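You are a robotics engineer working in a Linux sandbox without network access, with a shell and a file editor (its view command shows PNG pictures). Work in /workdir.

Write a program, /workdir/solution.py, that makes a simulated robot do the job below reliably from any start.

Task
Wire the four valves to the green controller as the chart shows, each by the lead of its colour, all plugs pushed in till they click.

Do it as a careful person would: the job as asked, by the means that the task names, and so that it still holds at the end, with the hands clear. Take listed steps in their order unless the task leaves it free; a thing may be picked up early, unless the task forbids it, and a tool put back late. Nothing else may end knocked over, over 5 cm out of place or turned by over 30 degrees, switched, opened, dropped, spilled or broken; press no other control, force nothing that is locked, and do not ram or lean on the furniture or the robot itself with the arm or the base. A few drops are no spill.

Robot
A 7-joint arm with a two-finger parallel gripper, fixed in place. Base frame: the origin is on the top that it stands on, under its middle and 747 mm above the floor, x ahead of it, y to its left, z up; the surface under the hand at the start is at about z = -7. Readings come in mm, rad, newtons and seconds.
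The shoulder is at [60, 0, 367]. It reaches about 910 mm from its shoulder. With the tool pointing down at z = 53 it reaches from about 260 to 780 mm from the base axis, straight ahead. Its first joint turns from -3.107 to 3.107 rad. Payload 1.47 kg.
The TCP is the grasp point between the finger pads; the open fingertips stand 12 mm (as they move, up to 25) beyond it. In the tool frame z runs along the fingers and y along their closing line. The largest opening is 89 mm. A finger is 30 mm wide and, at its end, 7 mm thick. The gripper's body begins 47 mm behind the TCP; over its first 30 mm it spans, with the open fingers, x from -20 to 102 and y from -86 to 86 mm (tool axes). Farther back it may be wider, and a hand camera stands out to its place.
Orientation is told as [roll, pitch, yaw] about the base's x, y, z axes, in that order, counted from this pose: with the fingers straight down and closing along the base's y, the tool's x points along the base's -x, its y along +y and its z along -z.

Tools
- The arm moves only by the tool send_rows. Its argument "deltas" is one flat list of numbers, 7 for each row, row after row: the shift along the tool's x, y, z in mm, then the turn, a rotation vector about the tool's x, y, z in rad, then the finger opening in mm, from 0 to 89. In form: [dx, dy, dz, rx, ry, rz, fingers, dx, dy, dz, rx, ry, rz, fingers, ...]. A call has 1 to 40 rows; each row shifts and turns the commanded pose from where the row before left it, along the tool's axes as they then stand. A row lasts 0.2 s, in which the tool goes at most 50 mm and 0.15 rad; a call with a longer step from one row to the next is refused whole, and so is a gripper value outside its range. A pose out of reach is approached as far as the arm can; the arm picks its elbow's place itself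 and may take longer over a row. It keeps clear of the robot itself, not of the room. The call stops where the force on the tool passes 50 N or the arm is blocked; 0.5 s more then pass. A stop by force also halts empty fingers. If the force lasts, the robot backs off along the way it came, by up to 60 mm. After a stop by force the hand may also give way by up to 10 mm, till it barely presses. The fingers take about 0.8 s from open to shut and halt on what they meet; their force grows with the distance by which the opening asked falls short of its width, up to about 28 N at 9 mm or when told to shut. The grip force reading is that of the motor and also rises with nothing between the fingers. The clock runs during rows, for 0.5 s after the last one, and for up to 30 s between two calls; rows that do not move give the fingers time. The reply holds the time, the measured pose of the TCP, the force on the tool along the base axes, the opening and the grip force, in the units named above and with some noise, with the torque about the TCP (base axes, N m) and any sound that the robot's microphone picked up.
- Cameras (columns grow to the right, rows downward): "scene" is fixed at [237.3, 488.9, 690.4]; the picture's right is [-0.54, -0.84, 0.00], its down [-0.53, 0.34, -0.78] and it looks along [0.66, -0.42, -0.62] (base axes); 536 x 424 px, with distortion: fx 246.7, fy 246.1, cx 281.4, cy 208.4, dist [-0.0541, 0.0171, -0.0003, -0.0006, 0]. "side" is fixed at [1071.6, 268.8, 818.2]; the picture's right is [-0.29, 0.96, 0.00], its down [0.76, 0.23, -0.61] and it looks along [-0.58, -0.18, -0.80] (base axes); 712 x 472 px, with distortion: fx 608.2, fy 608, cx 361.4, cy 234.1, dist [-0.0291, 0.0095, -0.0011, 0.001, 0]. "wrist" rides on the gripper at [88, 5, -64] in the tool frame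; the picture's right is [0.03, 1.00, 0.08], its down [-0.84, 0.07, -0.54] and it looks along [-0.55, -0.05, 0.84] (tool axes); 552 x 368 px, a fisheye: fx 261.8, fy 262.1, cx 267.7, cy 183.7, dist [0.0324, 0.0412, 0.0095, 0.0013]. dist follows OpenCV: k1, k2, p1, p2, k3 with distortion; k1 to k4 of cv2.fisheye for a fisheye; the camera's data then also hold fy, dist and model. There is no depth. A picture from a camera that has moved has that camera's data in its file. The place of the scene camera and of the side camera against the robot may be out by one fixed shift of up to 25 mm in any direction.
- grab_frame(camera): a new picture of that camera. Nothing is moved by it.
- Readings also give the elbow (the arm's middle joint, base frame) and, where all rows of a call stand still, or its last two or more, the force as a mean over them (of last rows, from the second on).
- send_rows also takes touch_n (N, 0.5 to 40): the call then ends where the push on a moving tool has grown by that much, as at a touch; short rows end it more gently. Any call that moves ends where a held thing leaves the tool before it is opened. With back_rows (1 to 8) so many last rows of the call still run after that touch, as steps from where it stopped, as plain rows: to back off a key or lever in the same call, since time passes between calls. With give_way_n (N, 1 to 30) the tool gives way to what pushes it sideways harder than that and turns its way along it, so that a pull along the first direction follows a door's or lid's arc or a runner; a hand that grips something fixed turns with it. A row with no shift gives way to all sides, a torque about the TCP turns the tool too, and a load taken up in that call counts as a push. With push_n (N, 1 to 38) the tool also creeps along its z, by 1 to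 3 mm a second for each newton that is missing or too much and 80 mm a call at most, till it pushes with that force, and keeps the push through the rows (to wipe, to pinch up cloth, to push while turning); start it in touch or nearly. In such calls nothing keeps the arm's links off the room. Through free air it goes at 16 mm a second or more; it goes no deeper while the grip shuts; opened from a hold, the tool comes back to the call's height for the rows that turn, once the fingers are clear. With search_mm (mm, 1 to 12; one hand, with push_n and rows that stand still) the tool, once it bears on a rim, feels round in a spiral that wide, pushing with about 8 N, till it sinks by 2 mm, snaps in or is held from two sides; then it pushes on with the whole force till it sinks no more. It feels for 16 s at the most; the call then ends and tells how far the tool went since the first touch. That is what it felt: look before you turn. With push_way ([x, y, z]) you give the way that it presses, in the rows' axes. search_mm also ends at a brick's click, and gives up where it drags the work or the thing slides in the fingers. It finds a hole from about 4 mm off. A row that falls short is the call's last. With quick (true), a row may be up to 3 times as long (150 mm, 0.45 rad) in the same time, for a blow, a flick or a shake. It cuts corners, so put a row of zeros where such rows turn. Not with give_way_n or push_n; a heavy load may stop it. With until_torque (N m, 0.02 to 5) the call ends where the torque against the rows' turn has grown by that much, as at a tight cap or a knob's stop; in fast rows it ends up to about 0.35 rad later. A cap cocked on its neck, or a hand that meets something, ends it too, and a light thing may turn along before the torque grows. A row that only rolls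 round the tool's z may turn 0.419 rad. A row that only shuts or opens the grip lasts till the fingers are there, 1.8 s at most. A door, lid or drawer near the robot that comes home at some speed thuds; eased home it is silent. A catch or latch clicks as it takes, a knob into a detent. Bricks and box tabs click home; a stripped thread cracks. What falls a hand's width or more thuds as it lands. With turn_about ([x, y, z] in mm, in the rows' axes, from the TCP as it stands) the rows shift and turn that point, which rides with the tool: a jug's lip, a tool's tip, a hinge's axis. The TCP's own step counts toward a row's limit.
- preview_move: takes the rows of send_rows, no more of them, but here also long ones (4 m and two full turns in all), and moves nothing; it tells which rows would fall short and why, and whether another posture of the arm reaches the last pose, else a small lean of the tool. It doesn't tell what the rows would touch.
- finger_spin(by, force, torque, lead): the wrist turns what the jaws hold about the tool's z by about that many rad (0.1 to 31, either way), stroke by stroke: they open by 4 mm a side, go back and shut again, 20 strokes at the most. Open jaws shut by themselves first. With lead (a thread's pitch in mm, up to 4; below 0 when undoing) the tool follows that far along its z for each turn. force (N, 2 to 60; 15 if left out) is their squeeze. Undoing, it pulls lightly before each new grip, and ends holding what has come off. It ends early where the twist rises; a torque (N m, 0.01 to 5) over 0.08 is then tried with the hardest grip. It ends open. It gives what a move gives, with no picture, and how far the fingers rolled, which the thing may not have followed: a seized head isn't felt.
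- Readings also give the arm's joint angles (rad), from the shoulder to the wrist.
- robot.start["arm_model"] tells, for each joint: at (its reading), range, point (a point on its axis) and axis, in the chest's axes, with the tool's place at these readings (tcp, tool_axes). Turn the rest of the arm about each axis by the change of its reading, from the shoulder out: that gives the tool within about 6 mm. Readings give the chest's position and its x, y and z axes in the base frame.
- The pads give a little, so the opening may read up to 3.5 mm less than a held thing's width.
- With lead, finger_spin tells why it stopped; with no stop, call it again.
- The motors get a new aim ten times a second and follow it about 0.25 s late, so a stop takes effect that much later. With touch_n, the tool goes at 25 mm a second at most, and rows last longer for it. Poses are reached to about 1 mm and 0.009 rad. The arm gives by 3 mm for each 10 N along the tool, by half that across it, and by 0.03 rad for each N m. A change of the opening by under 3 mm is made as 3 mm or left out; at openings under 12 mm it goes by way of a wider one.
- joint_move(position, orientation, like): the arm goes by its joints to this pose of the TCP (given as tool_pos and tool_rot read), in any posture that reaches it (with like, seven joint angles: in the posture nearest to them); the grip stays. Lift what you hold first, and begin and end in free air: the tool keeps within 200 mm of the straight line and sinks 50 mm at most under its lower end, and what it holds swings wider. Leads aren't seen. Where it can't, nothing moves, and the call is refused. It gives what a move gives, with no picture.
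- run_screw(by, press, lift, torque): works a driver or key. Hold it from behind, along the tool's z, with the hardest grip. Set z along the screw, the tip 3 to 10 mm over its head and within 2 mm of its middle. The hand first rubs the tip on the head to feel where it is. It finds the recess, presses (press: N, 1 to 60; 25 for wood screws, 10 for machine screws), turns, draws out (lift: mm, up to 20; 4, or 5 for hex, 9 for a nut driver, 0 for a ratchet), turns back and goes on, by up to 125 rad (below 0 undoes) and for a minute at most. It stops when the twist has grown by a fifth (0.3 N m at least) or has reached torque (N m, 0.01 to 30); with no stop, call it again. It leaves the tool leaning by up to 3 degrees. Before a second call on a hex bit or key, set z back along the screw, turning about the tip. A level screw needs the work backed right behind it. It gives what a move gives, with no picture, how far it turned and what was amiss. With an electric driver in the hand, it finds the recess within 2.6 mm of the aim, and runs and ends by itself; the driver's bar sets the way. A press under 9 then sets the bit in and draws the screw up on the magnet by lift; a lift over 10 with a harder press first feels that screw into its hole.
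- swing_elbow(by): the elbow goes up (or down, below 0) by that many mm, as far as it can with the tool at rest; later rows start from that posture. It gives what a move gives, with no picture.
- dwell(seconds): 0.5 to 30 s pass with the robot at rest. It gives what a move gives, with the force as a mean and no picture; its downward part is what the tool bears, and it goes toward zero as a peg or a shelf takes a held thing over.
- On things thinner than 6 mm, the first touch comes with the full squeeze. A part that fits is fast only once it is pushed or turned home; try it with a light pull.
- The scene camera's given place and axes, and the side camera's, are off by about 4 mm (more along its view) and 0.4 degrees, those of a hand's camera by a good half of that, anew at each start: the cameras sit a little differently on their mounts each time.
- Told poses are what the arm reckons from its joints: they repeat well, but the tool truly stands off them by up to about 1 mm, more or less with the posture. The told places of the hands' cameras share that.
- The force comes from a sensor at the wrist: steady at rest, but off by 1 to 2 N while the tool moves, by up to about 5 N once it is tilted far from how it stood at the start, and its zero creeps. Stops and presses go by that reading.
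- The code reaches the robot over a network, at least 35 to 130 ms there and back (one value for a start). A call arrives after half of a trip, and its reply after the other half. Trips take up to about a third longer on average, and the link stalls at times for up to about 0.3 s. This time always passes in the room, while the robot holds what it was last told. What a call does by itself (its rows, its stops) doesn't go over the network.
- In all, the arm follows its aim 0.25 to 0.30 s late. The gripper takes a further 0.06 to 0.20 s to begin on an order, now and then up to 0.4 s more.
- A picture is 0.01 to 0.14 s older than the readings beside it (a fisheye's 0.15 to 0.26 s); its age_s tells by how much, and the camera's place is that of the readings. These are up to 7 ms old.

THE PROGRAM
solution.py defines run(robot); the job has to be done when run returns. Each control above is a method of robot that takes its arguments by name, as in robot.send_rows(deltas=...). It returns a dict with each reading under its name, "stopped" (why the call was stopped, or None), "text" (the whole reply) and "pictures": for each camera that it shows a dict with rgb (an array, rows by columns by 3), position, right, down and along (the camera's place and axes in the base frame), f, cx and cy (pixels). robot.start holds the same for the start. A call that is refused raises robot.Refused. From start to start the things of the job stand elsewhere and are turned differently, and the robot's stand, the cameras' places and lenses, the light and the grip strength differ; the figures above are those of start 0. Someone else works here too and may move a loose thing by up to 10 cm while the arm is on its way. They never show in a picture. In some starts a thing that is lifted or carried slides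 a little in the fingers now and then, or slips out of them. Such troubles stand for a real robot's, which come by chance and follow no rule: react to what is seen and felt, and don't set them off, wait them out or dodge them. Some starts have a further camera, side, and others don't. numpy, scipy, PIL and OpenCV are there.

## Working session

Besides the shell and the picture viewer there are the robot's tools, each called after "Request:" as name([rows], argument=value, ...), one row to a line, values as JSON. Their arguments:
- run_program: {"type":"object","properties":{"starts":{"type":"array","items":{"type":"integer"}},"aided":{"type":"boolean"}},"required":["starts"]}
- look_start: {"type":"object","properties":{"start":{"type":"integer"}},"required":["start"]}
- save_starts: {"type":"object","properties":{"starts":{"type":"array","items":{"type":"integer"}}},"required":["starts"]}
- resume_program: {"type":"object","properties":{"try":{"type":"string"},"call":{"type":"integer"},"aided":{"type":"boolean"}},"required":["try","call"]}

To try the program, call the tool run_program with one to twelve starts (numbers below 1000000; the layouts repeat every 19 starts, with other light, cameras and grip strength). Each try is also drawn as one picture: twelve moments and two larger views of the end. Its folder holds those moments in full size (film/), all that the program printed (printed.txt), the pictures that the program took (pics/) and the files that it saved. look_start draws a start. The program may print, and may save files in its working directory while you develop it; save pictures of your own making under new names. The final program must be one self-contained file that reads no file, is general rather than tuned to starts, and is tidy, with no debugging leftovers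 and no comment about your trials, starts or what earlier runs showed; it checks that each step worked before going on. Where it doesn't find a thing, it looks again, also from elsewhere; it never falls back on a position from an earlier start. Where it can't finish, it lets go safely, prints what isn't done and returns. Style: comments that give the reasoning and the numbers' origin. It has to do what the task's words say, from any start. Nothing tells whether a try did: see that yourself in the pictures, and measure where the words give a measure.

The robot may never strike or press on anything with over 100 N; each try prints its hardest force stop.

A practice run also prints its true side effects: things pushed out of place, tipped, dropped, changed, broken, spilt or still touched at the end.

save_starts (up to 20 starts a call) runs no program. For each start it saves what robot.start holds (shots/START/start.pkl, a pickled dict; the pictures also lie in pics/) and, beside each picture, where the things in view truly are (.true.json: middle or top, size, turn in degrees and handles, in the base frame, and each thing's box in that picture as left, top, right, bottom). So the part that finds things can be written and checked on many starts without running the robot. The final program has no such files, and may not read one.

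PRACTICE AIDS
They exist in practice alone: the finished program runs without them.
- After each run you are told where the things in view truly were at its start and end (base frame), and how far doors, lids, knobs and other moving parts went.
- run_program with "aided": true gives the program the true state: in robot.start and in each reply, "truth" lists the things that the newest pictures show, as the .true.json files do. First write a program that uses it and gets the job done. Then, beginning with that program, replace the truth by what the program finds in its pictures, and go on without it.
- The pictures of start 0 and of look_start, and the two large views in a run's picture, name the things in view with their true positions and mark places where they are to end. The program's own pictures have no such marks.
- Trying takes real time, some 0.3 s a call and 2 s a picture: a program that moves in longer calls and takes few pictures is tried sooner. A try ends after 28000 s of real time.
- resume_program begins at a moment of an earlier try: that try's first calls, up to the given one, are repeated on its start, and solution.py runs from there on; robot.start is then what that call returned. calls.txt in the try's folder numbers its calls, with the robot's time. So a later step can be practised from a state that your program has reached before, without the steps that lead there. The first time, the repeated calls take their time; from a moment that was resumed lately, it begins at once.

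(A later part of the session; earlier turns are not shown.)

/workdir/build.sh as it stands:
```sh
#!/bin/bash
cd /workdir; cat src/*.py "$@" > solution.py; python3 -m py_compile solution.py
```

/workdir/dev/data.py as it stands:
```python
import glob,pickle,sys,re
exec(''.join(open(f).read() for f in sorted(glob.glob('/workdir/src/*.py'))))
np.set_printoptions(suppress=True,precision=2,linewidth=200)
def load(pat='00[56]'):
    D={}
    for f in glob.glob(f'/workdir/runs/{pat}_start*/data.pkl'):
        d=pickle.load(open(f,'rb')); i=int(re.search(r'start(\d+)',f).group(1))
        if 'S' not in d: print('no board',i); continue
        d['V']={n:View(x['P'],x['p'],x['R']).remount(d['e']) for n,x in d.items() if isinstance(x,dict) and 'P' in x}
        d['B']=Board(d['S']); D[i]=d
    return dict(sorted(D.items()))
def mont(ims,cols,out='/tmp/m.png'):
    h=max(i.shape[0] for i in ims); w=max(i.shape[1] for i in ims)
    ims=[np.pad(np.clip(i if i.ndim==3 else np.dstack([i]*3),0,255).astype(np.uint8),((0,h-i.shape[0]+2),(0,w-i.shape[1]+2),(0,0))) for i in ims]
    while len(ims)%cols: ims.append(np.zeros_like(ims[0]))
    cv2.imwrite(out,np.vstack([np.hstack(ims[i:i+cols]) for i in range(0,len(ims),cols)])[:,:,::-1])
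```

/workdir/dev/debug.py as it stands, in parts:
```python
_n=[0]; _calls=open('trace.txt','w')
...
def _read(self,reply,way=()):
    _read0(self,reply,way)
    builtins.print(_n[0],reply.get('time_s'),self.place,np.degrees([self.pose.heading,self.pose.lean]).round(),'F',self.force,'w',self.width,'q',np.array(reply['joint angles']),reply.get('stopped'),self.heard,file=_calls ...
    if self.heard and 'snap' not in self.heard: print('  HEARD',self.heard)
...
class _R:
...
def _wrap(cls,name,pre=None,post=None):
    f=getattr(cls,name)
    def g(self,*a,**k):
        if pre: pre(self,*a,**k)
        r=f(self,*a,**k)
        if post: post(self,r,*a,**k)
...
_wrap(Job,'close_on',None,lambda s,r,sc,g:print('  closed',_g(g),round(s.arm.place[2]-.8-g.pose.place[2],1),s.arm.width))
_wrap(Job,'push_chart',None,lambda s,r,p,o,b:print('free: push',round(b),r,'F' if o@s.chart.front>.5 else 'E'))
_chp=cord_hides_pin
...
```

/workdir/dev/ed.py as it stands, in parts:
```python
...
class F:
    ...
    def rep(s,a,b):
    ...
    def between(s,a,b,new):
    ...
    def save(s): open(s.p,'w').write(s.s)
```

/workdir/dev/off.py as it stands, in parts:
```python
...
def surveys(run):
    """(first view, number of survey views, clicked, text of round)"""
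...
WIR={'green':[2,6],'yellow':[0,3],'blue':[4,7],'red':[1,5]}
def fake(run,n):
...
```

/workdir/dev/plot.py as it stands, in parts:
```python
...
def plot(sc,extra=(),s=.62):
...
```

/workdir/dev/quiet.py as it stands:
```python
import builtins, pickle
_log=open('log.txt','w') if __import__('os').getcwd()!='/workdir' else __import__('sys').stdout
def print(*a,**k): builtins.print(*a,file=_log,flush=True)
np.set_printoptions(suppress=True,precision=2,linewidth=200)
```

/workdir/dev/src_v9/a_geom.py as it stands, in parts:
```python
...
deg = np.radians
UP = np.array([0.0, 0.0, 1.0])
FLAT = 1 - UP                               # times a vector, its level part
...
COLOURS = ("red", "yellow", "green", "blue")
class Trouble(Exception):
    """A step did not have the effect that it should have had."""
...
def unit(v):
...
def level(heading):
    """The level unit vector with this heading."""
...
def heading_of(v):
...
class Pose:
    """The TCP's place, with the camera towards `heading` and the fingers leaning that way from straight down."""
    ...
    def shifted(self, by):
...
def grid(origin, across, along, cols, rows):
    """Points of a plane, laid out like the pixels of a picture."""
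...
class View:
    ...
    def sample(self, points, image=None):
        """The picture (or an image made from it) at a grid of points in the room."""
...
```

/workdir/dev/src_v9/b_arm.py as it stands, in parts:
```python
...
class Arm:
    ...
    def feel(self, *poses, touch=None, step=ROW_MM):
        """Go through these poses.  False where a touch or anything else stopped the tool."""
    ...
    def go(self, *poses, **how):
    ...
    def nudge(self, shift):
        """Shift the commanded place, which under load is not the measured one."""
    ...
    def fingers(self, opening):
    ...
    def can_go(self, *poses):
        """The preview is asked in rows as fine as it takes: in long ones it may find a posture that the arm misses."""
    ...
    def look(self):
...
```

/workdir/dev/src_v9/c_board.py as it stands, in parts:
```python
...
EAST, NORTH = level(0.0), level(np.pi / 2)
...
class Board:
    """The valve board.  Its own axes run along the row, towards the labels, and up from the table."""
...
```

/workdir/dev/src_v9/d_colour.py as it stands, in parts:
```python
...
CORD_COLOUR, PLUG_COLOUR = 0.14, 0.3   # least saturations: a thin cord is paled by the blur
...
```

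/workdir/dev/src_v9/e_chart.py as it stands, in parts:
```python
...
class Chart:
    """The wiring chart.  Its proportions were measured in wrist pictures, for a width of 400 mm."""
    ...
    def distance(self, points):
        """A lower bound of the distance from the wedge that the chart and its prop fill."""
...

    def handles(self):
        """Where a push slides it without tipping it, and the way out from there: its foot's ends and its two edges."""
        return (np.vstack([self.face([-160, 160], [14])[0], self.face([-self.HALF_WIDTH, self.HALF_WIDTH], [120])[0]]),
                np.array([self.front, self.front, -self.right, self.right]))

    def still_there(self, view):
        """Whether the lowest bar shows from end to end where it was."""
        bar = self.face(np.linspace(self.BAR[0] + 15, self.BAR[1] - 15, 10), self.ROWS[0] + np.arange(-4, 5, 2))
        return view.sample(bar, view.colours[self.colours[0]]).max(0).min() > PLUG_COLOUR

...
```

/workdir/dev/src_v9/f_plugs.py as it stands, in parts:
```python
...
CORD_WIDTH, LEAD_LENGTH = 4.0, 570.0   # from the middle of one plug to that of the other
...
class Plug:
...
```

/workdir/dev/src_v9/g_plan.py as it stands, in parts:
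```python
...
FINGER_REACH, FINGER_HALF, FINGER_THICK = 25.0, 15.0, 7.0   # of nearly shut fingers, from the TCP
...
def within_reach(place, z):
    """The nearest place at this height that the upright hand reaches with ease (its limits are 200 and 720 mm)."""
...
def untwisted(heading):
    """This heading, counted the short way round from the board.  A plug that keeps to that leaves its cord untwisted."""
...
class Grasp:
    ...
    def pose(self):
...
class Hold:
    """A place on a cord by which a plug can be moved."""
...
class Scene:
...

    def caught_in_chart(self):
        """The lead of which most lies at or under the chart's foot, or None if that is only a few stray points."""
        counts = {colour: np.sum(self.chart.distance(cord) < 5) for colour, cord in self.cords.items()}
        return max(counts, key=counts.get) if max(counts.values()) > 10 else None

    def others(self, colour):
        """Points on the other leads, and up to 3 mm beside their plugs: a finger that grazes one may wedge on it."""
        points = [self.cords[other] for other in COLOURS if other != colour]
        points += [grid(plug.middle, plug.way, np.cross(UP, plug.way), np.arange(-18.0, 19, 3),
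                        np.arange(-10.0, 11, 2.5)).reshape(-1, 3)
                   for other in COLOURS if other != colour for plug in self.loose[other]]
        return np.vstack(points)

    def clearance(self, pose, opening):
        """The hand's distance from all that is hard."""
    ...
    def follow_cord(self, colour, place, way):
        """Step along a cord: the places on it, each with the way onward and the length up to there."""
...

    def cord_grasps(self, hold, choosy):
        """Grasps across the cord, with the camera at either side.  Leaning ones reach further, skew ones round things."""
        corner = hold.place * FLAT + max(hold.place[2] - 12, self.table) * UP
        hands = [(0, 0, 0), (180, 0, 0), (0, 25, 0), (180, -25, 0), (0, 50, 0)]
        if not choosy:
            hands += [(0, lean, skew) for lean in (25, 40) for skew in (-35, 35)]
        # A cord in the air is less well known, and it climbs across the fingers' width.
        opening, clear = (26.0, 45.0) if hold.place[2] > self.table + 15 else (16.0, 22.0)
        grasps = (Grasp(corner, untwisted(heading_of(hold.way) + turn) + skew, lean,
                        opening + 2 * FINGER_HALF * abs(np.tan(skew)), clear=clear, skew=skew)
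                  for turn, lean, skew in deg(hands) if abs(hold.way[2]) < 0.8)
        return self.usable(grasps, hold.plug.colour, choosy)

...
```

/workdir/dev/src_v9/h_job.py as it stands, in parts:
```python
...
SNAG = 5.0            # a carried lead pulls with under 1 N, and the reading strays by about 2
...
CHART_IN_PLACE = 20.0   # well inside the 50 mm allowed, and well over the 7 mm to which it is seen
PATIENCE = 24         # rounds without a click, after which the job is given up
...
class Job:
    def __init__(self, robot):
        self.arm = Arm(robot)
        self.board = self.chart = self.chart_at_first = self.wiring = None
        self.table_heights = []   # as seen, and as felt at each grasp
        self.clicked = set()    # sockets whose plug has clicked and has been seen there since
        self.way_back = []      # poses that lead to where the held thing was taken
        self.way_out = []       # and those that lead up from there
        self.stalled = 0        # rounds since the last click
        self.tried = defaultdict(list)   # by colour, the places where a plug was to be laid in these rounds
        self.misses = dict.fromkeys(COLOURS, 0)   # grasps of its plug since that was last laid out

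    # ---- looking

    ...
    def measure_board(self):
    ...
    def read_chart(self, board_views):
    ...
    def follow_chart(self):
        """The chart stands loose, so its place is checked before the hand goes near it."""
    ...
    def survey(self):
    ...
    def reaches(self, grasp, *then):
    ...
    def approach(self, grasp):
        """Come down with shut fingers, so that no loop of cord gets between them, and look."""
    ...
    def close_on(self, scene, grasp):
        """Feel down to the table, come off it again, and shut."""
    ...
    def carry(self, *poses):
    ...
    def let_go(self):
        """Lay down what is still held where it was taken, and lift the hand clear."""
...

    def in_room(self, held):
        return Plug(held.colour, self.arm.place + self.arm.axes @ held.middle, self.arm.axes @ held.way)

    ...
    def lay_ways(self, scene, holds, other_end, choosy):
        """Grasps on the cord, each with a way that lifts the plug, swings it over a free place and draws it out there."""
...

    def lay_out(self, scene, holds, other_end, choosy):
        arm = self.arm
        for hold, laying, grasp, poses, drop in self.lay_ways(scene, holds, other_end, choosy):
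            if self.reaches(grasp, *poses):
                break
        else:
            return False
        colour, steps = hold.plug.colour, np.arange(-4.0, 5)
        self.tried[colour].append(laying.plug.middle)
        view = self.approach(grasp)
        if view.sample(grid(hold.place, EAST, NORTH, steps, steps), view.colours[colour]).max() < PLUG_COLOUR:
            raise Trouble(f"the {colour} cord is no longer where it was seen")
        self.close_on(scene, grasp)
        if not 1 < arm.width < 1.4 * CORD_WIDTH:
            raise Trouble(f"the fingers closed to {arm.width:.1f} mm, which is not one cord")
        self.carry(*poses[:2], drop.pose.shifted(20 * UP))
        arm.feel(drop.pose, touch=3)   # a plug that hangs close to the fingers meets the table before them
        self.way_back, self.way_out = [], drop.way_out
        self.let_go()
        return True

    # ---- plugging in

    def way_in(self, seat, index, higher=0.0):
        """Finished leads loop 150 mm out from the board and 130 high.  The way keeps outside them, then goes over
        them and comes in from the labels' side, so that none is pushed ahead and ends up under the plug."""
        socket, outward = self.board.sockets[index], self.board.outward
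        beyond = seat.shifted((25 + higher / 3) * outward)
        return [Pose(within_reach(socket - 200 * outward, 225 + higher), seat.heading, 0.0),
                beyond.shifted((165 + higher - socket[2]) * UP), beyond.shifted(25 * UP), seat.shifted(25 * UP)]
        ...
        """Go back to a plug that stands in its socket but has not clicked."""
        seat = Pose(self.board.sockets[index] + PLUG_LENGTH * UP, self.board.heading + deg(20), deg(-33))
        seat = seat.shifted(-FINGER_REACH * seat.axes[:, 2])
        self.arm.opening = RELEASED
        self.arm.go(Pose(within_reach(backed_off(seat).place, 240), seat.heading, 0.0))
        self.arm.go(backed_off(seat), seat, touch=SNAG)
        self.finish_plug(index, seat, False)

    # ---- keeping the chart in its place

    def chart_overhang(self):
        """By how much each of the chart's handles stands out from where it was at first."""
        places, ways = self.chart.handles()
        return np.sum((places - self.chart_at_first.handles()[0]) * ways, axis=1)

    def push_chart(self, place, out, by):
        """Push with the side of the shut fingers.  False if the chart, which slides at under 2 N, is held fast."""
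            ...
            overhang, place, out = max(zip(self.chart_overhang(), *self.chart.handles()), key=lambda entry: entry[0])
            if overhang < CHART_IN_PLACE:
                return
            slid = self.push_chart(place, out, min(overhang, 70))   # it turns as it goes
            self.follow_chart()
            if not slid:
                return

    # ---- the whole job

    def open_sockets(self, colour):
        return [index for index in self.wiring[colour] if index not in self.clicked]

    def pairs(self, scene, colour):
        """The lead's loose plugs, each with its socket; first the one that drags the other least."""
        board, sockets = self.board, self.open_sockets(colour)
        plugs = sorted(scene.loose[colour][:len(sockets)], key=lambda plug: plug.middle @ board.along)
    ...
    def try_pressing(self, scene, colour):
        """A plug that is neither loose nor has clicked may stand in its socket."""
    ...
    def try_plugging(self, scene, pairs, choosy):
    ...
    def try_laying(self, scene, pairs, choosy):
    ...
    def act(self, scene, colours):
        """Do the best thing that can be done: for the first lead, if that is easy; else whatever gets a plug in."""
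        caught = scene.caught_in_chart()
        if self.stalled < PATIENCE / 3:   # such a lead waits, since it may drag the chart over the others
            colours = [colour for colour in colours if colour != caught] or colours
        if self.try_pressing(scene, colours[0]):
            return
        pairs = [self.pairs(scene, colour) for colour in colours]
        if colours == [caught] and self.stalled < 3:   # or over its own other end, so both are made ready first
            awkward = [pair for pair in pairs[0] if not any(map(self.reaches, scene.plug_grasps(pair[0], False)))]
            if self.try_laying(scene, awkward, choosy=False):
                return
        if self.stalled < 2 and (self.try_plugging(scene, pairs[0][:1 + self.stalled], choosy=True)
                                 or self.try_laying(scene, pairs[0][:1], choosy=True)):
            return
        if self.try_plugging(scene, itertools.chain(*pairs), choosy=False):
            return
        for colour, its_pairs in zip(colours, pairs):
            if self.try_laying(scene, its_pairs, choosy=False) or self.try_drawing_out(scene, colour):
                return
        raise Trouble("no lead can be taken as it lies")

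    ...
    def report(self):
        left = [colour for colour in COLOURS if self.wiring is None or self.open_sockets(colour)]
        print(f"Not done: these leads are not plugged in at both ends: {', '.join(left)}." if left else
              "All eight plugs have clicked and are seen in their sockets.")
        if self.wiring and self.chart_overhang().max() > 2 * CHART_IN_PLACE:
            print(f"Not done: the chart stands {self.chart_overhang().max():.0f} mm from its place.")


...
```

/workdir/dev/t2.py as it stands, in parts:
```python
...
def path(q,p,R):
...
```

```bash
cd /workdir && grep -v '\[v' runs/033_start4/log.txt | sed 's/  */ /g' | cut -c1-100 | tr '\n' ';'; cd dev; python3 off.py 4 0.7 033_start4:-12,-10,-8,-6,-4,-3,-1,0
```

```text
SURVEY call 0 t 272.7 [4];free: chart [-20. -15. 0.] 99;free: push 20 True E;free: push 20 True E;free: push 20 True E;free: push 20 True E;free: push 20 True E;free: push 20 True E; loose {'r': [(294, -46, 0, -174), (826, -101, 0, -12)], 'y': [(217, 39, 1, 152), (753, -32, 0, 7)],;pinch -193.33745906574964 92 26.878514562943224 1.0510798681434643;z [ 626.8 -132.3 23.2] [ 628.5 -144.53 18.01];N [ 627. -135. 23.] [-0. 0. -0.] 36.5;N [ 627. -138. 23.] [ 0. -0.1 0.1] 36.5;N [ 628. -141. 23.] [-0.1 0. 0.1] 36.5;N [ 629. -145. 23.] [-0.1 0. 0. ] 36.5;N [ 629. -147. 23.] [-0.1 -0. 0. ] 36.5;N [ 629. -150. 24.] [0.2 1.4 1.6] 36.5;N 32.603517755054284 [-0.5 0.8 1.2] 32.8 0.3;N 28.603517755054284 [-0.5 0.7 1. ] 28.7 0.3;N 24.603517755054284 [0.3 1.1 1.7] 24.9 0.0;N 20.603517755054284 [-0.2 0.6 0.7] 20.9 0.1;N 16.603517755054284 [0.2 0.8 1.3] 15.9 0.2;N 12.603517755054284 [0. 0.6 0.7] 12.5 0.1;N 8.603517755054284 [0. 0.6 0.4] 8.7 1.1;N 4.603517755054284 [0.1 0.6 0.9] 4.9 0.0;N 0.6035177550542841 [0. 0.3 0.5] 0.0 22.8;N 0.0 [0.3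 0.6 0.7] 0.0 22.4;
```

View /tmp/m.png

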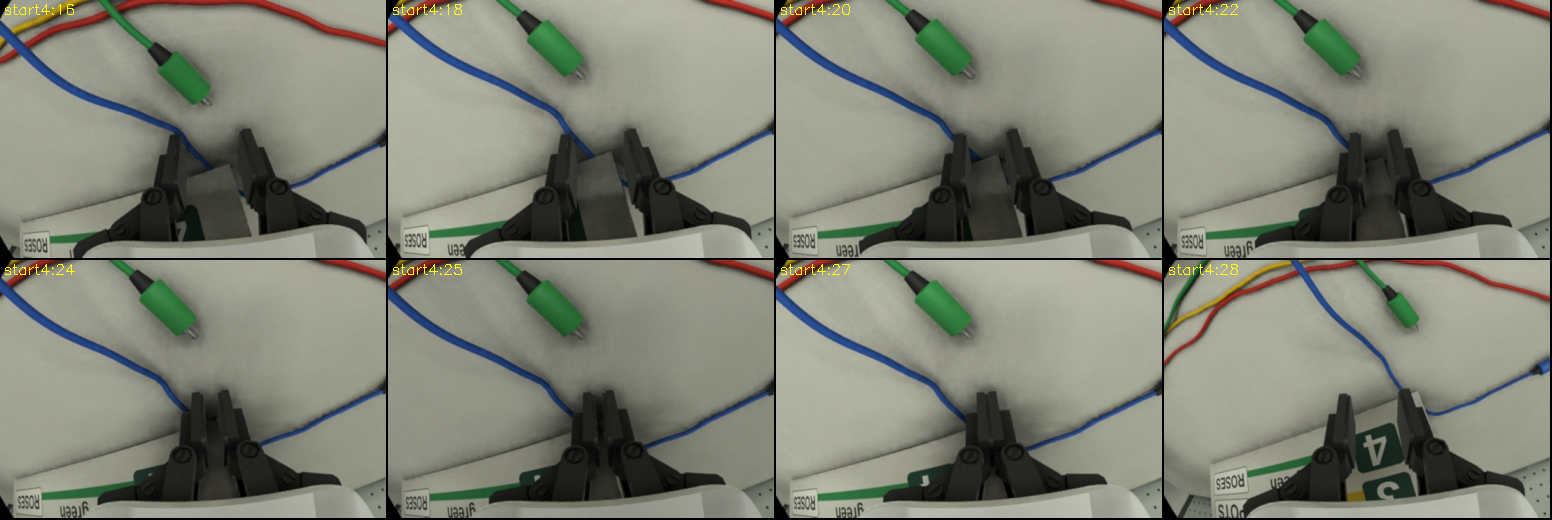

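```bash
cd /workdir && cat > dev/t_squeeze.py <<'E'

def squeeze(J,scene,sk,tries=1):
    arm=J.arm; ch=J.chart
    cord=scene.cords['blue']; d=(cord-ch.foot)@ch.front; r=(cord-ch.foot)@ch.right
    inside=(np.abs(r)<200*ch.scale)&(cord[:,2]<scene.table+12)
    m=inside&(d<np.sort(d[inside])[10])
    root=np.median(cord[m],axis=0)
    rr=(root-ch.foot)@ch.right; s=np.sign(rr); D=200*ch.scale-abs(rr)+8; print('pinch',rr,(root-ch.foot)@ch.front,D,ch.scale)
    far=np.linalg.norm(cord-root,axis=1); at=np.median(cord[inside&(np.abs(far-70)<5)],axis=0)
    h0=untwisted(heading_of(at-root))
    heading=heading_of(ch.front)+s*sk; x=level(heading); c=level(heading+s*np.pi/2)
    w=D/np.cos(sk)+8
    Q=ch.foot+(rr-8*s)*ch.right
    goal=Pose(Q+15*x+w/2*c+FINGER_REACH*UP,heading,0.)
    first=Pose(at*FLAT+goal.place[2]*UP,h0-deg(20),0.)
    print('room',scene.clearance(first,w),scene.clearance(goal,w),np.degrees(h0))
    arm.opening=w
    arm.go(first.shifted(150*UP+20*ch.front)); arm.go(first.shifted(20*UP),touch=5); arm.feel(first.shifted(-6*UP),touch=4,step=2); arm.nudge(2*UP)
    goal=goal.shifted((arm.place[2]-goal.place[2])*UP)
    start=goal.shifted(20*ch.front)
    print('z',arm.place,goal.place)
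    arm.look(); arm.go(start,step=5); arm.look(); rest=arm.force
    for k in range(9):
        arm.nudge(-3*ch.front)
    print('N',arm.place.round(),(arm.force-rest).round(1),arm.width)
    arm.look()
    while arm.opening>0:
        arm.fingers(max(arm.opening-4,0)); print('N',round(arm.opening),(arm.force-rest).round(1),arm.width,arm.reply['gripper_force'])
        arm.look()
    arm.fingers(20); arm.feel(arm.pose.shifted(15*UP+10*ch.front)); arm.feel(start.shifted(60*UP+50*c)); arm.look()

def run(robot):
  try:
    J=Job(_R(robot)); arm=J.arm
    if robot.start['time_s']<1:
        J.wiring=J.read_chart(J.measure_board()); J.chart_at_first=J.chart
        scene=J.survey(); p=[p for p in J.pairs(scene,'green') if p[1]==6]
        J.try_plugging(scene,p,False) or J.try_laying(scene,p,False)
    else:
        j=pickle.load(open('/workdir/runs/034_start4/job.pkl','rb'))
        B=J.board=Board(j['S']); arm.mount_error=j['e']; J.wiring=j['wiring']; J.table_heights=[B.origin[2]]
        J.chart=Chart(0,0,0,1,0); J.chart.__dict__.update(j['chart']); J.chart_at_first=J.chart
    squeeze(J,J.survey(),deg(20))
  except Exception:
    import traceback; print(traceback.format_exc())
E
./build.sh dev/quiet.py dev/debug.py dev/t_squeeze.py
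```

```text
(no output)
```

Request:
run_program(starts=[4], aided=true)

```text
start 4: the program ran to its end; ended at 235 s after 167 calls; force stops 0; side effects: none; picture: runs/034_start4/film.png
truly, at the start (base frame, mm): red lead middle [577.0, -72.0, -5.0]; red plug middle [852.0, -107.0, 0.0], turned -93.0 degrees; red plug middle [302.0, -46.0, 0.0], turned 14.0 degrees; blue lead middle [601.0, -129.0, -3.0]; blue plug middle [872.0, -146.0, 0.0], turned -83.0 degrees; blue plug middle [330.0, -87.0, 0.0], turned 98.0 degrees; yellow lead middle [482.0, -28.0, -5.0]; yellow plug middle [754.0, -32.0, 0.0], turned -75.0 degrees; yellow plug middle [215.0, 38.0, 0.0], turned -110.0 degrees; green lead middle [400.0, -16.0, -3.0]; green plug middle [624.0, -115.0, 0.0], turned 131.0 degrees; green plug middle [173.0, 23.0, 1.0], turned 133.0 degrees; wiring chart middle [461.0, -275.0, 126.0], turned -171.0 degrees
truly, at the end (base frame, mm): red lead middle [578.0, -69.0, -5.0]; red plug middle [852.0, -107.0, 0.0], turned -96.0 degrees; red plug middle [302.0, -46.0, 0.0], turned 89.0 degrees; blue lead middle [642.0, -110.0, 2.0]; blue plug middle [836.0, -162.0, 0.0], turned -59.0 degrees; blue plug middle [460.0, -69.0, 0.0], turned 137.0 degrees; yellow lead middle [482.0, -26.0, -5.0]; yellow plug middle [754.0, -32.0, 0.0], turned -77.0 degrees; yellow plug middle [215.0, 39.0, 0.0], turned 71.0 degrees; green lead middle [504.0, 16.0, 40.0]; green plug middle [661.0, 114.0, 89.0], turned -72.0 degrees; green plug middle [285.0, -17.0, 1.0], turned -178.0 degrees; wiring chart middle [458.0, -274.0, 126.0], turned -170.0 degrees
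```

```bash
cd /workdir && grep -v -e '\[v' -e ' push ' -e loose -e 'in hand' runs/034_start4/log.txt | sed 's/  */ /g' | cut -c1-100 | tr '\n' ';'; cd dev; python3 off.py 4 0.7 034_start4:-14,-13,-12,-8,-6,-4,-1,0
```

```text
SURVEY call 28 t 39.8 [];plug in green 6 [ 621. -110. 0.] [ 614. -101. -7.] [-54. 43.] 27 1; approach [ 614. -101. -7.] [-54. 43.] 27 1; closed [ 615. -101. -7.] [-54. 43.] 27 1 -0.0 14.8; -> home;SURVEY call 88 t 143.8 [6];pinch -181.70681528700106 -2.221007384090732 37.04563452474409 1.0537622490587257;room -8.423565236155678 -6.365014650736071 162.19299551929197;z [ 559.3 -126.2 18.3] [ 644.33 -136.46 18.3 ];N [ 645. -144. 18.] [-0.2 0.4 0. ] 47.3;N 43 [-0.2 0.5 0. ] 43.2 0.5;N 39 [-0.3 0.7 0. ] 39.1 0.6;N 35 [-0.3 0.7 0.1] 35.1 0.1;N 31 [0. 0.6 0.2] 31.6 0.4;N 27 [0.7 0.7 0.3] 28.1 1.2;N 23 [1. 0.7 0.4] 23.5 1.9;N 19 [1. 0.5 0.2] 21.5 6.6;N 15 [0.8 0.1 0.1] 20.0 16.0;N 11 [0.8 0.4 0.1] 18.8 23.3;N 7 [0.9 0.6 0.1] 18.0 22.7;N 3 [0.9 0.6 0.1] 17.7 21.3;N 0 [1. 0.7 0.1] 17.1 19.8;
```

View /tmp/m.png

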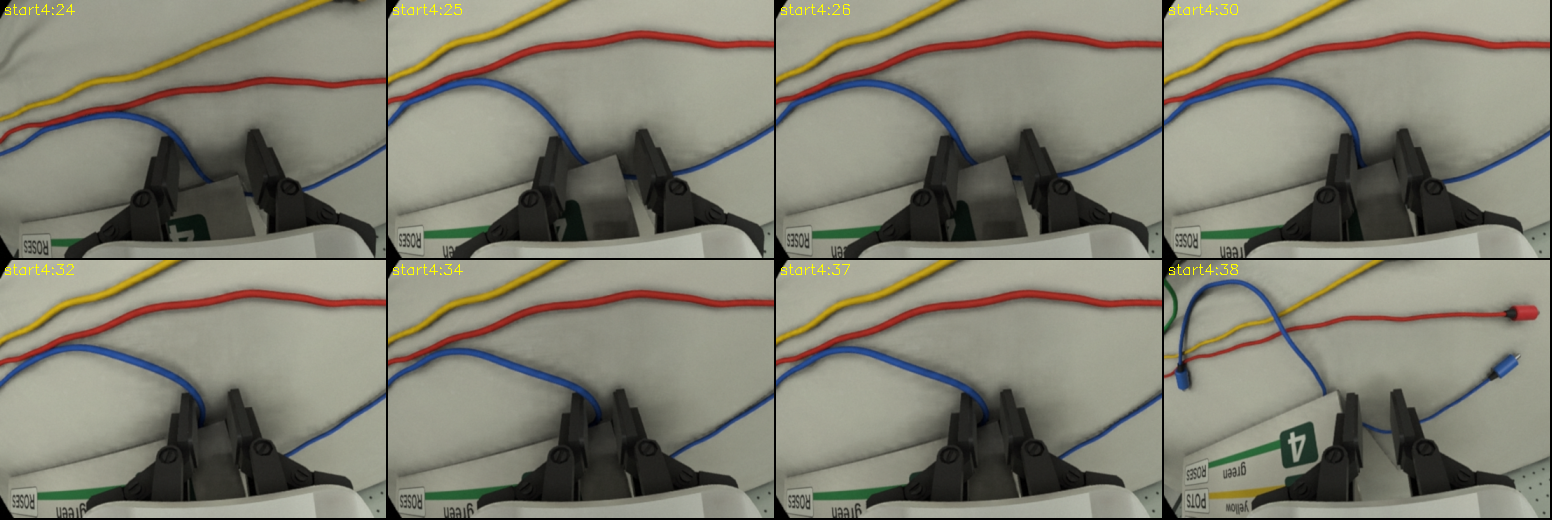

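```bash
cd /workdir && grep '\[v37' runs/034_start4/log.txt; cat > dev/t_sq2.py <<'E'

def run(robot):
  try:
    J=Job(_R(robot)); arm=J.arm; arm.opening=0.
    for k in range(4):
        arm._read(arm.robot.dwell(seconds=5)); print('D',arm.width,arm.reply['gripper_force'])
    arm.look()
    for k in range(5):
        arm.fingers(arm.width+3); arm.fingers(0); print('R',arm.width,arm.reply['gripper_force'])
    arm.look()
    p=arm.pose
    for k in range(8):
        for s in (-1,1):
            arm.feel(replace(p,heading=p.heading+s*deg(7)))
        print('W',arm.width,arm.reply['gripper_force'])
        if k%2: arm.look()
    arm.feel(p); arm.look()
    arm.fingers(25); arm.feel(arm.pose.shifted(15*UP+10*NORTH)); arm.feel(p.shifted(60*UP+50*EAST+20*NORTH)); arm.look()
  except Exception:
    import traceback; print(traceback.format_exc())
E
./build.sh dev/quiet.py dev/debug.py dev/t_sq2.py
```

```text
    [v37 call 162]
```

Request:
resume_program(try="034_start4", call=162, aided=true)

```text
start 4: the program ran to its end; ended at 302 s after 50 calls; force stops 0; side effects: wi blue lead is still touched; picture: runs/035_start4/film.png
truly, at the start (base frame, mm): red lead middle [577.0, -72.0, -5.0]; red plug middle [852.0, -107.0, 0.0], turned -93.0 degrees; red plug middle [302.0, -46.0, 0.0], turned 14.0 degrees; blue lead middle [601.0, -129.0, -3.0]; blue plug middle [872.0, -146.0, 0.0], turned -83.0 degrees; blue plug middle [330.0, -87.0, 0.0], turned 98.0 degrees; yellow lead middle [482.0, -28.0, -5.0]; yellow plug middle [754.0, -32.0, 0.0], turned -75.0 degrees; yellow plug middle [215.0, 38.0, 0.0], turned -110.0 degrees; green lead middle [400.0, -16.0, -3.0]; green plug middle [624.0, -115.0, 0.0], turned 131.0 degrees; green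 plug middle [173.0, 23.0, 1.0], turned 133.0 degrees; wiring chart middle [461.0, -275.0, 126.0], turned -171.0 degrees
truly, at the end (base frame, mm): red lead middle [578.0, -70.0, -5.0]; red plug middle [852.0, -107.0, 0.0], turned -96.0 degrees; red plug middle [302.0, -46.0, 0.0], turned -92.0 degrees; blue lead middle [677.0, -134.0, 27.0]; blue plug middle [867.0, -170.0, 0.0], turned -50.0 degrees; blue plug middle [458.0, -63.0, 0.0], turned 99.0 degrees; yellow lead middle [482.0, -26.0, -5.0]; yellow plug middle [754.0, -32.0, 0.0], turned -77.0 degrees; yellow plug middle [215.0, 39.0, 0.0], turned 71.0 degrees; green lead middle [504.0, 16.0, 40.0]; green plug middle [661.0, 114.0, 89.0], turned -72.0 degrees; green plug middle [285.0, -17.0, 1.0], turned -174.0 degrees; wiring chart middle [437.0, -289.0, 126.0], turned -169.0 degrees
```

```bash
cd /workdir && grep -v -e '\[v' runs/035_start4/log.txt | tr '\n' ';'; cd dev; python3 off.py 4 0.7 035_start4:1,2,3,8
```

```text
D 16.5 17.9;D 14.5 28.1;D 13.6 28.0;D 12.5 27.5;R 11.6 27.8;R 10.7 27.6;R 9.9 27.8;R 9.3 28.5;R 8.7 28.0;W 5.2 27.3;W 3.2 27.8;W 3.2 28.0;W 3.2 27.8;W 3.2 27.9;W 3.2 27.7;W 3.2 28.2;W 3.2 28.1;
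```

View /tmp/m.png

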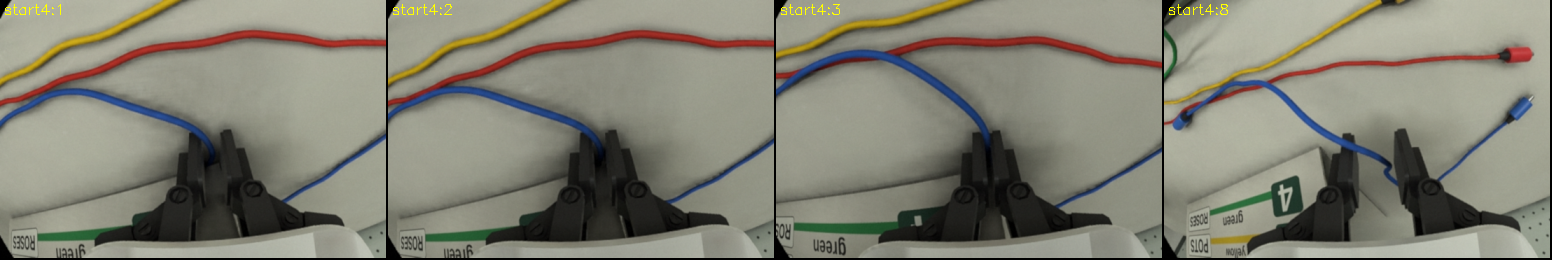

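```bash
cd /workdir && cat dev/ed.py && cd dev && cat > e1.py <<'E'
from ed import F
F('src/e_chart.py').between('    def handles(self):','    def still_there',
'''    def on_foot(self, part):
        """A point of the foot, from -1 at the reader's left to 1 at the right."""
        return self.foot + part * self.HALF_WIDTH * self.scale * self.right

''').save()
F('src/g_plan.py').between('    def caught_in_chart(self):','    def others(',
'''    def caught_side(self, colour):
        """At which end (-1 or 1) a cord runs into the fold at the chart's foot and comes out at its side; else 0."""
        chart, cord = self.chart, self.cords[colour]
        for side in (-1, 1):
            off = cord[cord[:, 2] < self.table + 3 * CORD_WIDTH] - chart.on_foot(side)
            out, ahead = side * off @ chart.right, off @ chart.front
            goes_in = (np.abs(out + 30) < 20) & (np.abs(ahead) < 15)
            comes_out = (np.abs(out - 25) < 25) & (np.abs(ahead + 40) < 28)
            if min(goes_in.sum(), comes_out.sum()) > 10:   # fewer are stray points
                return side
        return 0

''').rep('''    def cord_grasps(self, hold, choosy):''','''    def holds_at_chart(self, colour, side):
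        """Holds on a caught cord in front of the chart, the nearest first."""
        inward = unit(self.chart.front - side * self.chart.right)
        return [Hold(place, way, length, Plug(colour, place, way))
                for place, way, length in self.follow_cord(colour, self.chart.on_foot(0.9 * side), inward) if length < 150]

    def cord_grasps(self, hold, choosy):''').save()
f=F('src/h_job.py')
f.rep('''        self.misses = dict.fromkeys(COLOURS, 0)   # grasps of its plug since that was last laid out
''','''        self.misses = dict.fromkeys(COLOURS, 0)   # grasps of its plug since that was last laid out
        self.freeings = 0       # tries at freeing a cord from the chart
''')
f.rep('''    def in_room(self, held):''','''    def take_cord(self, scene, hold, grasp):
        arm, colour, steps = self.arm, hold.plug.colour, np.arange(-4.0, 5)
        view = self.approach(grasp)
        if view.sample(grid(hold.place, EAST, NORTH, steps, steps), view.colours[colour]).max() < PLUG_COLOUR:
            raise Trouble(f"the {colour} cord is no longer where it was seen")
        self.close_on(scene, grasp)
        if not self.holds_one_cord():
            raise Trouble(f"the fingers closed to {arm.width:.1f} mm, which is not one cord")

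    def holds_one_cord(self):
        return 1 < self.arm.width < 1.4 * CORD_WIDTH

    def put_down(self, drop):
        self.arm.feel(drop.pose, touch=3)   # a plug that hangs close to the fingers meets the table before them
        self.way_back, self.way_out = [], drop.way_out
        self.let_go()

    def in_room(self, held):''')
f.between('''    def lay_out(self, scene, holds, other_end, choosy):''','''    # ---- plugging in''','''    def lay_out(self, scene, holds, other_end, choosy):
        for hold, laying, grasp, poses, drop in self.lay_ways(scene, holds, other_end, choosy):
            if self.reaches(grasp, *poses):
                self.tried[hold.plug.colour].append(laying.plug.middle)
                self.take_cord(scene, hold, grasp)
                self.carry(*poses[:2], drop.pose.shifted(20 * UP))
                self.put_down(drop)
                return True
        return False

''')
f.between('''    # ---- keeping the chart in its place''','''    # ---- the whole job''','''    # ---- a cord that has caught in the chart

    def ease_out_of_fold(self, scene, side):
        """A pull would only drag the chart along.  So one finger holds the chart's side while the other presses
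        the cord towards it, and a little rocking walks the cord out of the fold's open end."""
        arm, chart = self.arm, self.chart
        span, skew = 48.0, deg(20)   # so turned, the outer finger reaches 15 mm past the corner
        heading = untwisted(heading_of(chart.front)) + side * skew
        outward = level(heading + side * np.pi / 2)
        # The inner pad's rear edge bears on the foot; both margins of 8 mm cover the error of the chart's place.
        edge = chart.on_foot(side) - side * (span - 8) * np.cos(skew) * chart.right - 8 * chart.front
        astride = Pose(edge * FLAT + FINGER_HALF * level(heading) + span / 2 * outward
                       + (scene.table + FINGER_REACH + 0.5) * UP, heading, 0.0)
        self.way_back = []
        arm.fingers(4 * CORD_WIDTH)   # the cord runs through the fingers
        arm.go(astride.shifted(28 * chart.front), touch=SNAG)
        arm.fingers(span)
        arm.go(astride, step=2)
        arm.fingers(0)
        for rock in deg([-7, 7] * 15):
            if arm.width < 1.4 * CORD_WIDTH:
                break
            arm.go(replace(astride, heading=heading + rock).shifted((span - 16 - arm.width) / 2 * outward))
        if not self.holds_one_cord():
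            raise Trouble("the cord has not come out of the chart's fold")

    def try_freeing(self, scene, colour):
        side = scene.caught_side(colour)
        for hold in scene.holds_at_chart(colour, side):
            for grasp in scene.cord_grasps(hold, choosy=False):
                if grasp.lean == 0 and level(grasp.heading) @ hold.way > 0 and self.reaches(grasp):
                    self.freeings += 1
                    self.take_cord(scene, hold, grasp)
                    self.ease_out_of_fold(scene, side)
                    place = (self.chart.on_foot(1.15 * side) + 70 * self.chart.front) * FLAT + scene.table * UP
                    drop = replace(grasp, corner=place, side=0)
                    self.carry(drop.pose.shifted(5 * UP))
                    self.put_down(drop)
                    return True
        return False

    def push_chart(self, part, by):
        """Push the foot back with the side of the shut fingers.  False if it is held fast: it slides at under 2 N."""
        arm, front = self.arm, self.chart.front
        # The fingertips pass over cords, and the camera points along the foot, clear of both chart and valves.
        start = Pose(self.chart.on_foot(part) + 23 * front + (FINGER_REACH + 12) * UP, heading_of(front) - deg(90), 0.0)
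        above = start.shifted(120 * UP + 20 * front)
        high = replace(start, place=within_reach(start.place + 60 * front, 310))
        if start.place[0] < 250 or self.board.distance(start.place) < 40 or not arm.can_go(high, above, start):
            return False
        arm.opening = 0.0
        arm.go(high, above)
        slid, rest = arm.feel(start, touch=SNAG), arm.force
        for _ in np.arange(FINGER_THICK, 30 + by, 3):   # by steps, since the first knock would pass for a touch
            if slid:
                arm.nudge(-3 * front)
                slid = np.linalg.norm(arm.force - rest) < SNAG
        arm.feel(arm.pose.shifted(15 * front), above, touch=SNAG)
        arm.feel(high)
        return slid

    def keep_chart_in_place(self):
        """If a caught cord has dragged the chart forward, push it back, each time at the end that stands out most."""
        self.follow_chart()
        first = self.chart_at_first
        for _ in range(4 if self.freeings else 0):
            out, part = max(((self.chart.on_foot(part) - first.on_foot(part)) @ first.front, part) for part in (-0.8, 0.8))
            if out < CHART_IN_PLACE:
                return
            slid = self.push_chart(part, min(out, 70))   # it turns as it goes
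            self.follow_chart()
            if not slid:
                return

''')
f.between('''        caught = scene.caught_in_chart()''','''        if self.stalled < 2 and''','''        caught = [colour for colour in colours if self.freeings < 3 and scene.caught_side(colour)]
        if caught and self.stalled < PATIENCE / 3:   # such a lead waits till the others are out of the way
            colours = [colour for colour in colours if colour not in caught] or colours
        if (colours[0] in caught and self.try_freeing(scene, colours[0])) or self.try_pressing(scene, colours[0]):
            return
        pairs = [self.pairs(scene, colour) for colour in colours]
''')
f.between('''        if self.wiring and self.chart_overhang()''','''

def run(robot)''','''        moved = np.linalg.norm(self.chart.foot - self.chart_at_first.foot) if self.wiring else 0
        if moved > 50:
            print(f"Not done: the chart stands {moved:.0f} mm from its place.")
''')
f.save()
F('dev/debug.py').rep("""lambda s,r,p,o,b:print('free: push',round(b),r,'F' if o@s.chart.front>.5 else 'E'))""","""lambda s,r,p,b:print('free: push',p,round(b),r))
_wrap(Job,'try_freeing',lambda s,sc,c:print('free: try',c,'call',_n[0]),lambda s,r,*a:print('free: tried',r))
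_wrap(Job,'ease_out_of_fold',lambda s,*a:print('free: ease call',_n[0]),lambda s,r,*a:print('free: eased call',_n[0],s.arm.width))""").save()
E
python3 e1.py && cat > caught.py <<'E'
from off import *
import multiprocessing as mp,os
def f(a):
    try:
        J,sc,txt=fake(*a)
    except Exception as e: return a,None
    return a,{c[0]:sc.caught_side(c) for c in COLOURS if sc.caught_side(c) and not set(WIR[c])<=J.clicked}
if __name__=='__main__':
    runs=[os.path.basename(r) for r in sorted(glob.glob('/workdir/runs/0*')) if '021'<=os.path.basename(r)<'031' and os.path.basename(r)[:3] not in('022','023','024','027','028')]
    jobs=[(r,n) for r in runs for n in range(min(len(surveys(r)),14))]
    res=dict(mp.Pool(os.cpu_count()).map(f,jobs))
    for r in runs: print(r,int(r.split('start')[1])%19,' '.join('?' if res[a] is None else ''.join(res[a]) or '.' for a in jobs if a[0]==r))
E
nproc; time python3 caught.py
```

```text
import re
class F:
    def __init__(s,n): s.p='/workdir/'+n; s.s=open(s.p).read()
    def rep(s,a,b):
        assert s.s.count(a)==1,(s.s.count(a),a); s.s=s.s.replace(a,b); return s
    def between(s,a,b,new):
        i=s.s.index(a); j=s.s.index(b,i) if b else len(s.s); s.s=s.s[:i]+new+s.s[j:]; return s
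    def save(s): open(s.p,'w').write(s.s)
2
021_start41 3 . . . . . . . . . . .
021_start42 4 b b b b b b b b b b b b b b
021_start46 8 . . . . . . . . . . . . .
021_start49 11 . . . . . . . . . . . . . .
025_start43 5 . . . . . . . . . . . . .
025_start47 9 b b b b b b b b b . . .
025_start51 13 . . . . . . . . . .
025_start61 4 b b b b b b b b . . . . . .
025_start68 11 . . . . . . . . . . .
025_start80 4 b b b b b b b b b b b b b .
026_start118 4 b b b b b b b b gb b b b g .
026_start50 12 . . . . . . . . .
026_start52 14 . . . . . . . . . . . . . .
026_start99 4 b b b b b b b b b b b b b b
029_start137 4 b b b b b b b b b b b b b b
029_start156 4 b b b b b b b b b b b b b b
029_start69 12 . . . . . . . . . . .
029_start71 14 . . . . . . . . . . . .
030_start175 4 b b b b b b b b b b b b ? ?
030_start194 4 b b b b b b b b b b b b b .
030_start44 6 . . . . . . . . . . . . .
030_start66 9 b b b b b b . . . . . . . .
real	2m59.829s
user	5m18.334s
sys	0m4.954s
```

```bash
cd /workdir/dev && cat > c2.py <<'E'
from plot import *
ims=[]
for r,n,side in (('030_start66',0,1),('025_start47',0,1),('030_start44',0,0),('030_start175',0,-1)):
    J,sc,txt=fake(r,n); ch=sc.chart; ims.append(plot(sc,s=.45))
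    if not side: side=1
    ks=surveys(r)[n][0]; P=ch.on_foot(side)
    v=min((view(r,k) for k in ks),key=lambda v:np.linalg.norm(v.origin-P-150*ch.front*0))
    st=np.arange(-72,72,.5); im=v.sample(grid(P,EAST,-NORTH,np.arange(-94.5,94.5,.5),st)).astype(np.uint8); cv2.circle(im,(189,144),2,(255,0,255)); ims.append(im)
    off=sc.cords['blue']-P; o=side*off@ch.right; a=off@ch.front
    print(r,[(x,round(np.median(a[abs(o-x)<5])) if (abs(o-x)<5).any() else None) for x in range(-70,60,10)])
mont(ims,4)
E
python3 c2.py
```

```text
030_start66 [(-70, 252), (-60, 253), (-50, 24), (-40, 21), (-30, 16), (-20, 9), (-10, 4), (0, 0), (10, -4), (20, 250), (30, -12), (40, -21), (50, -29)]
025_start47 [(-70, 25), (-60, 24), (-50, 21), (-40, 19), (-30, 13), (-20, 6), (-10, 1), (0, -4), (10, -7), (20, -12), (30, -17), (40, -26), (50, -33)]
030_start44 [(-70, 10), (-60, 15), (-50, 21), (-40, 25), (-30, 28), (-20, 30), (-10, 31), (0, 35), (10, 39), (20, 44), (30, 49), (40, 53), (50, 55)]
030_start175 [(-70, 18), (-60, 14), (-50, 9), (-40, 4), (-30, 0), (-20, None), (-10, None), (0, None), (10, -28), (20, -34), (30, -38), (40, -41), (50, -45)]
```

View /tmp/m.png

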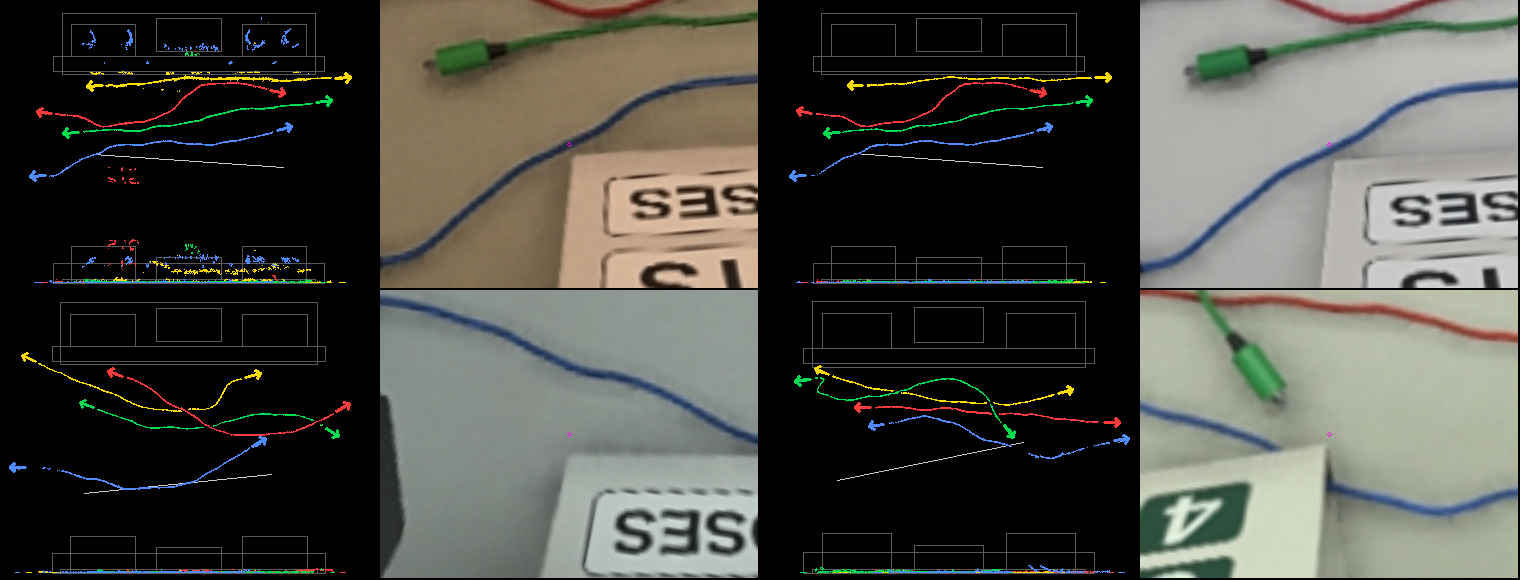

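```bash
cd /workdir/dev && rm c2.py && cat > e1.py <<'E'
from ed import F
F('src/g_plan.py').rep('''            if min(goes_in.sum(), comes_out.sum()) > 10:   # fewer are stray points
''','''            goes_round = (np.abs(out + 10) < 5) & (np.abs(ahead) < 20)
            if min(goes_in.sum(), comes_out.sum()) > 10 > goes_round.sum():   # fewer are stray points
''').save()
F('src/h_job.py').rep('''        # The inner pad's rear edge bears on the foot; both margins of 8 mm cover the error of the chart's place.
        edge = chart.on_foot(side) - side * (span - 8) * np.cos(skew) * chart.right - 8 * chart.front
''','''        # The inner pad's rear edge bears on the foot.  The margins cover the error of the chart's place.
        edge = chart.on_foot(side) - side * (span - 8) * np.cos(skew) * chart.right - 11 * chart.front
''').save()
E
python3 e1.py; sed -i "s/    jobs=\[/    runs=[r for r in runs if int(r.split('start')[1])%19 in (4,9)]\n    jobs=[/" caught.py; python3 caught.py; cd ..; ./build.sh dev/quiet.py dev/debug.py
```

```text
021_start42 4 b b b b b b b b b b b b b b
025_start47 9 . . . . . . . . . . . .
025_start61 4 b b b b b b b b . . . . . .
025_start80 4 b b b b b b b b b b b b b .
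026_start118 4 b b b b b b b b . . . . . .
026_start99 4 b b b b b b b b b b b b b b
029_start137 4 b b b b b b b b b b b . . .
029_start156 4 b b b b b b b b b b b b b b
030_start175 4 b b b b b b b b b b b b ? ?
030_start194 4 b b b b b b b b b b b b b .
030_start66 9 . . . . . . . . . . . . . .
```

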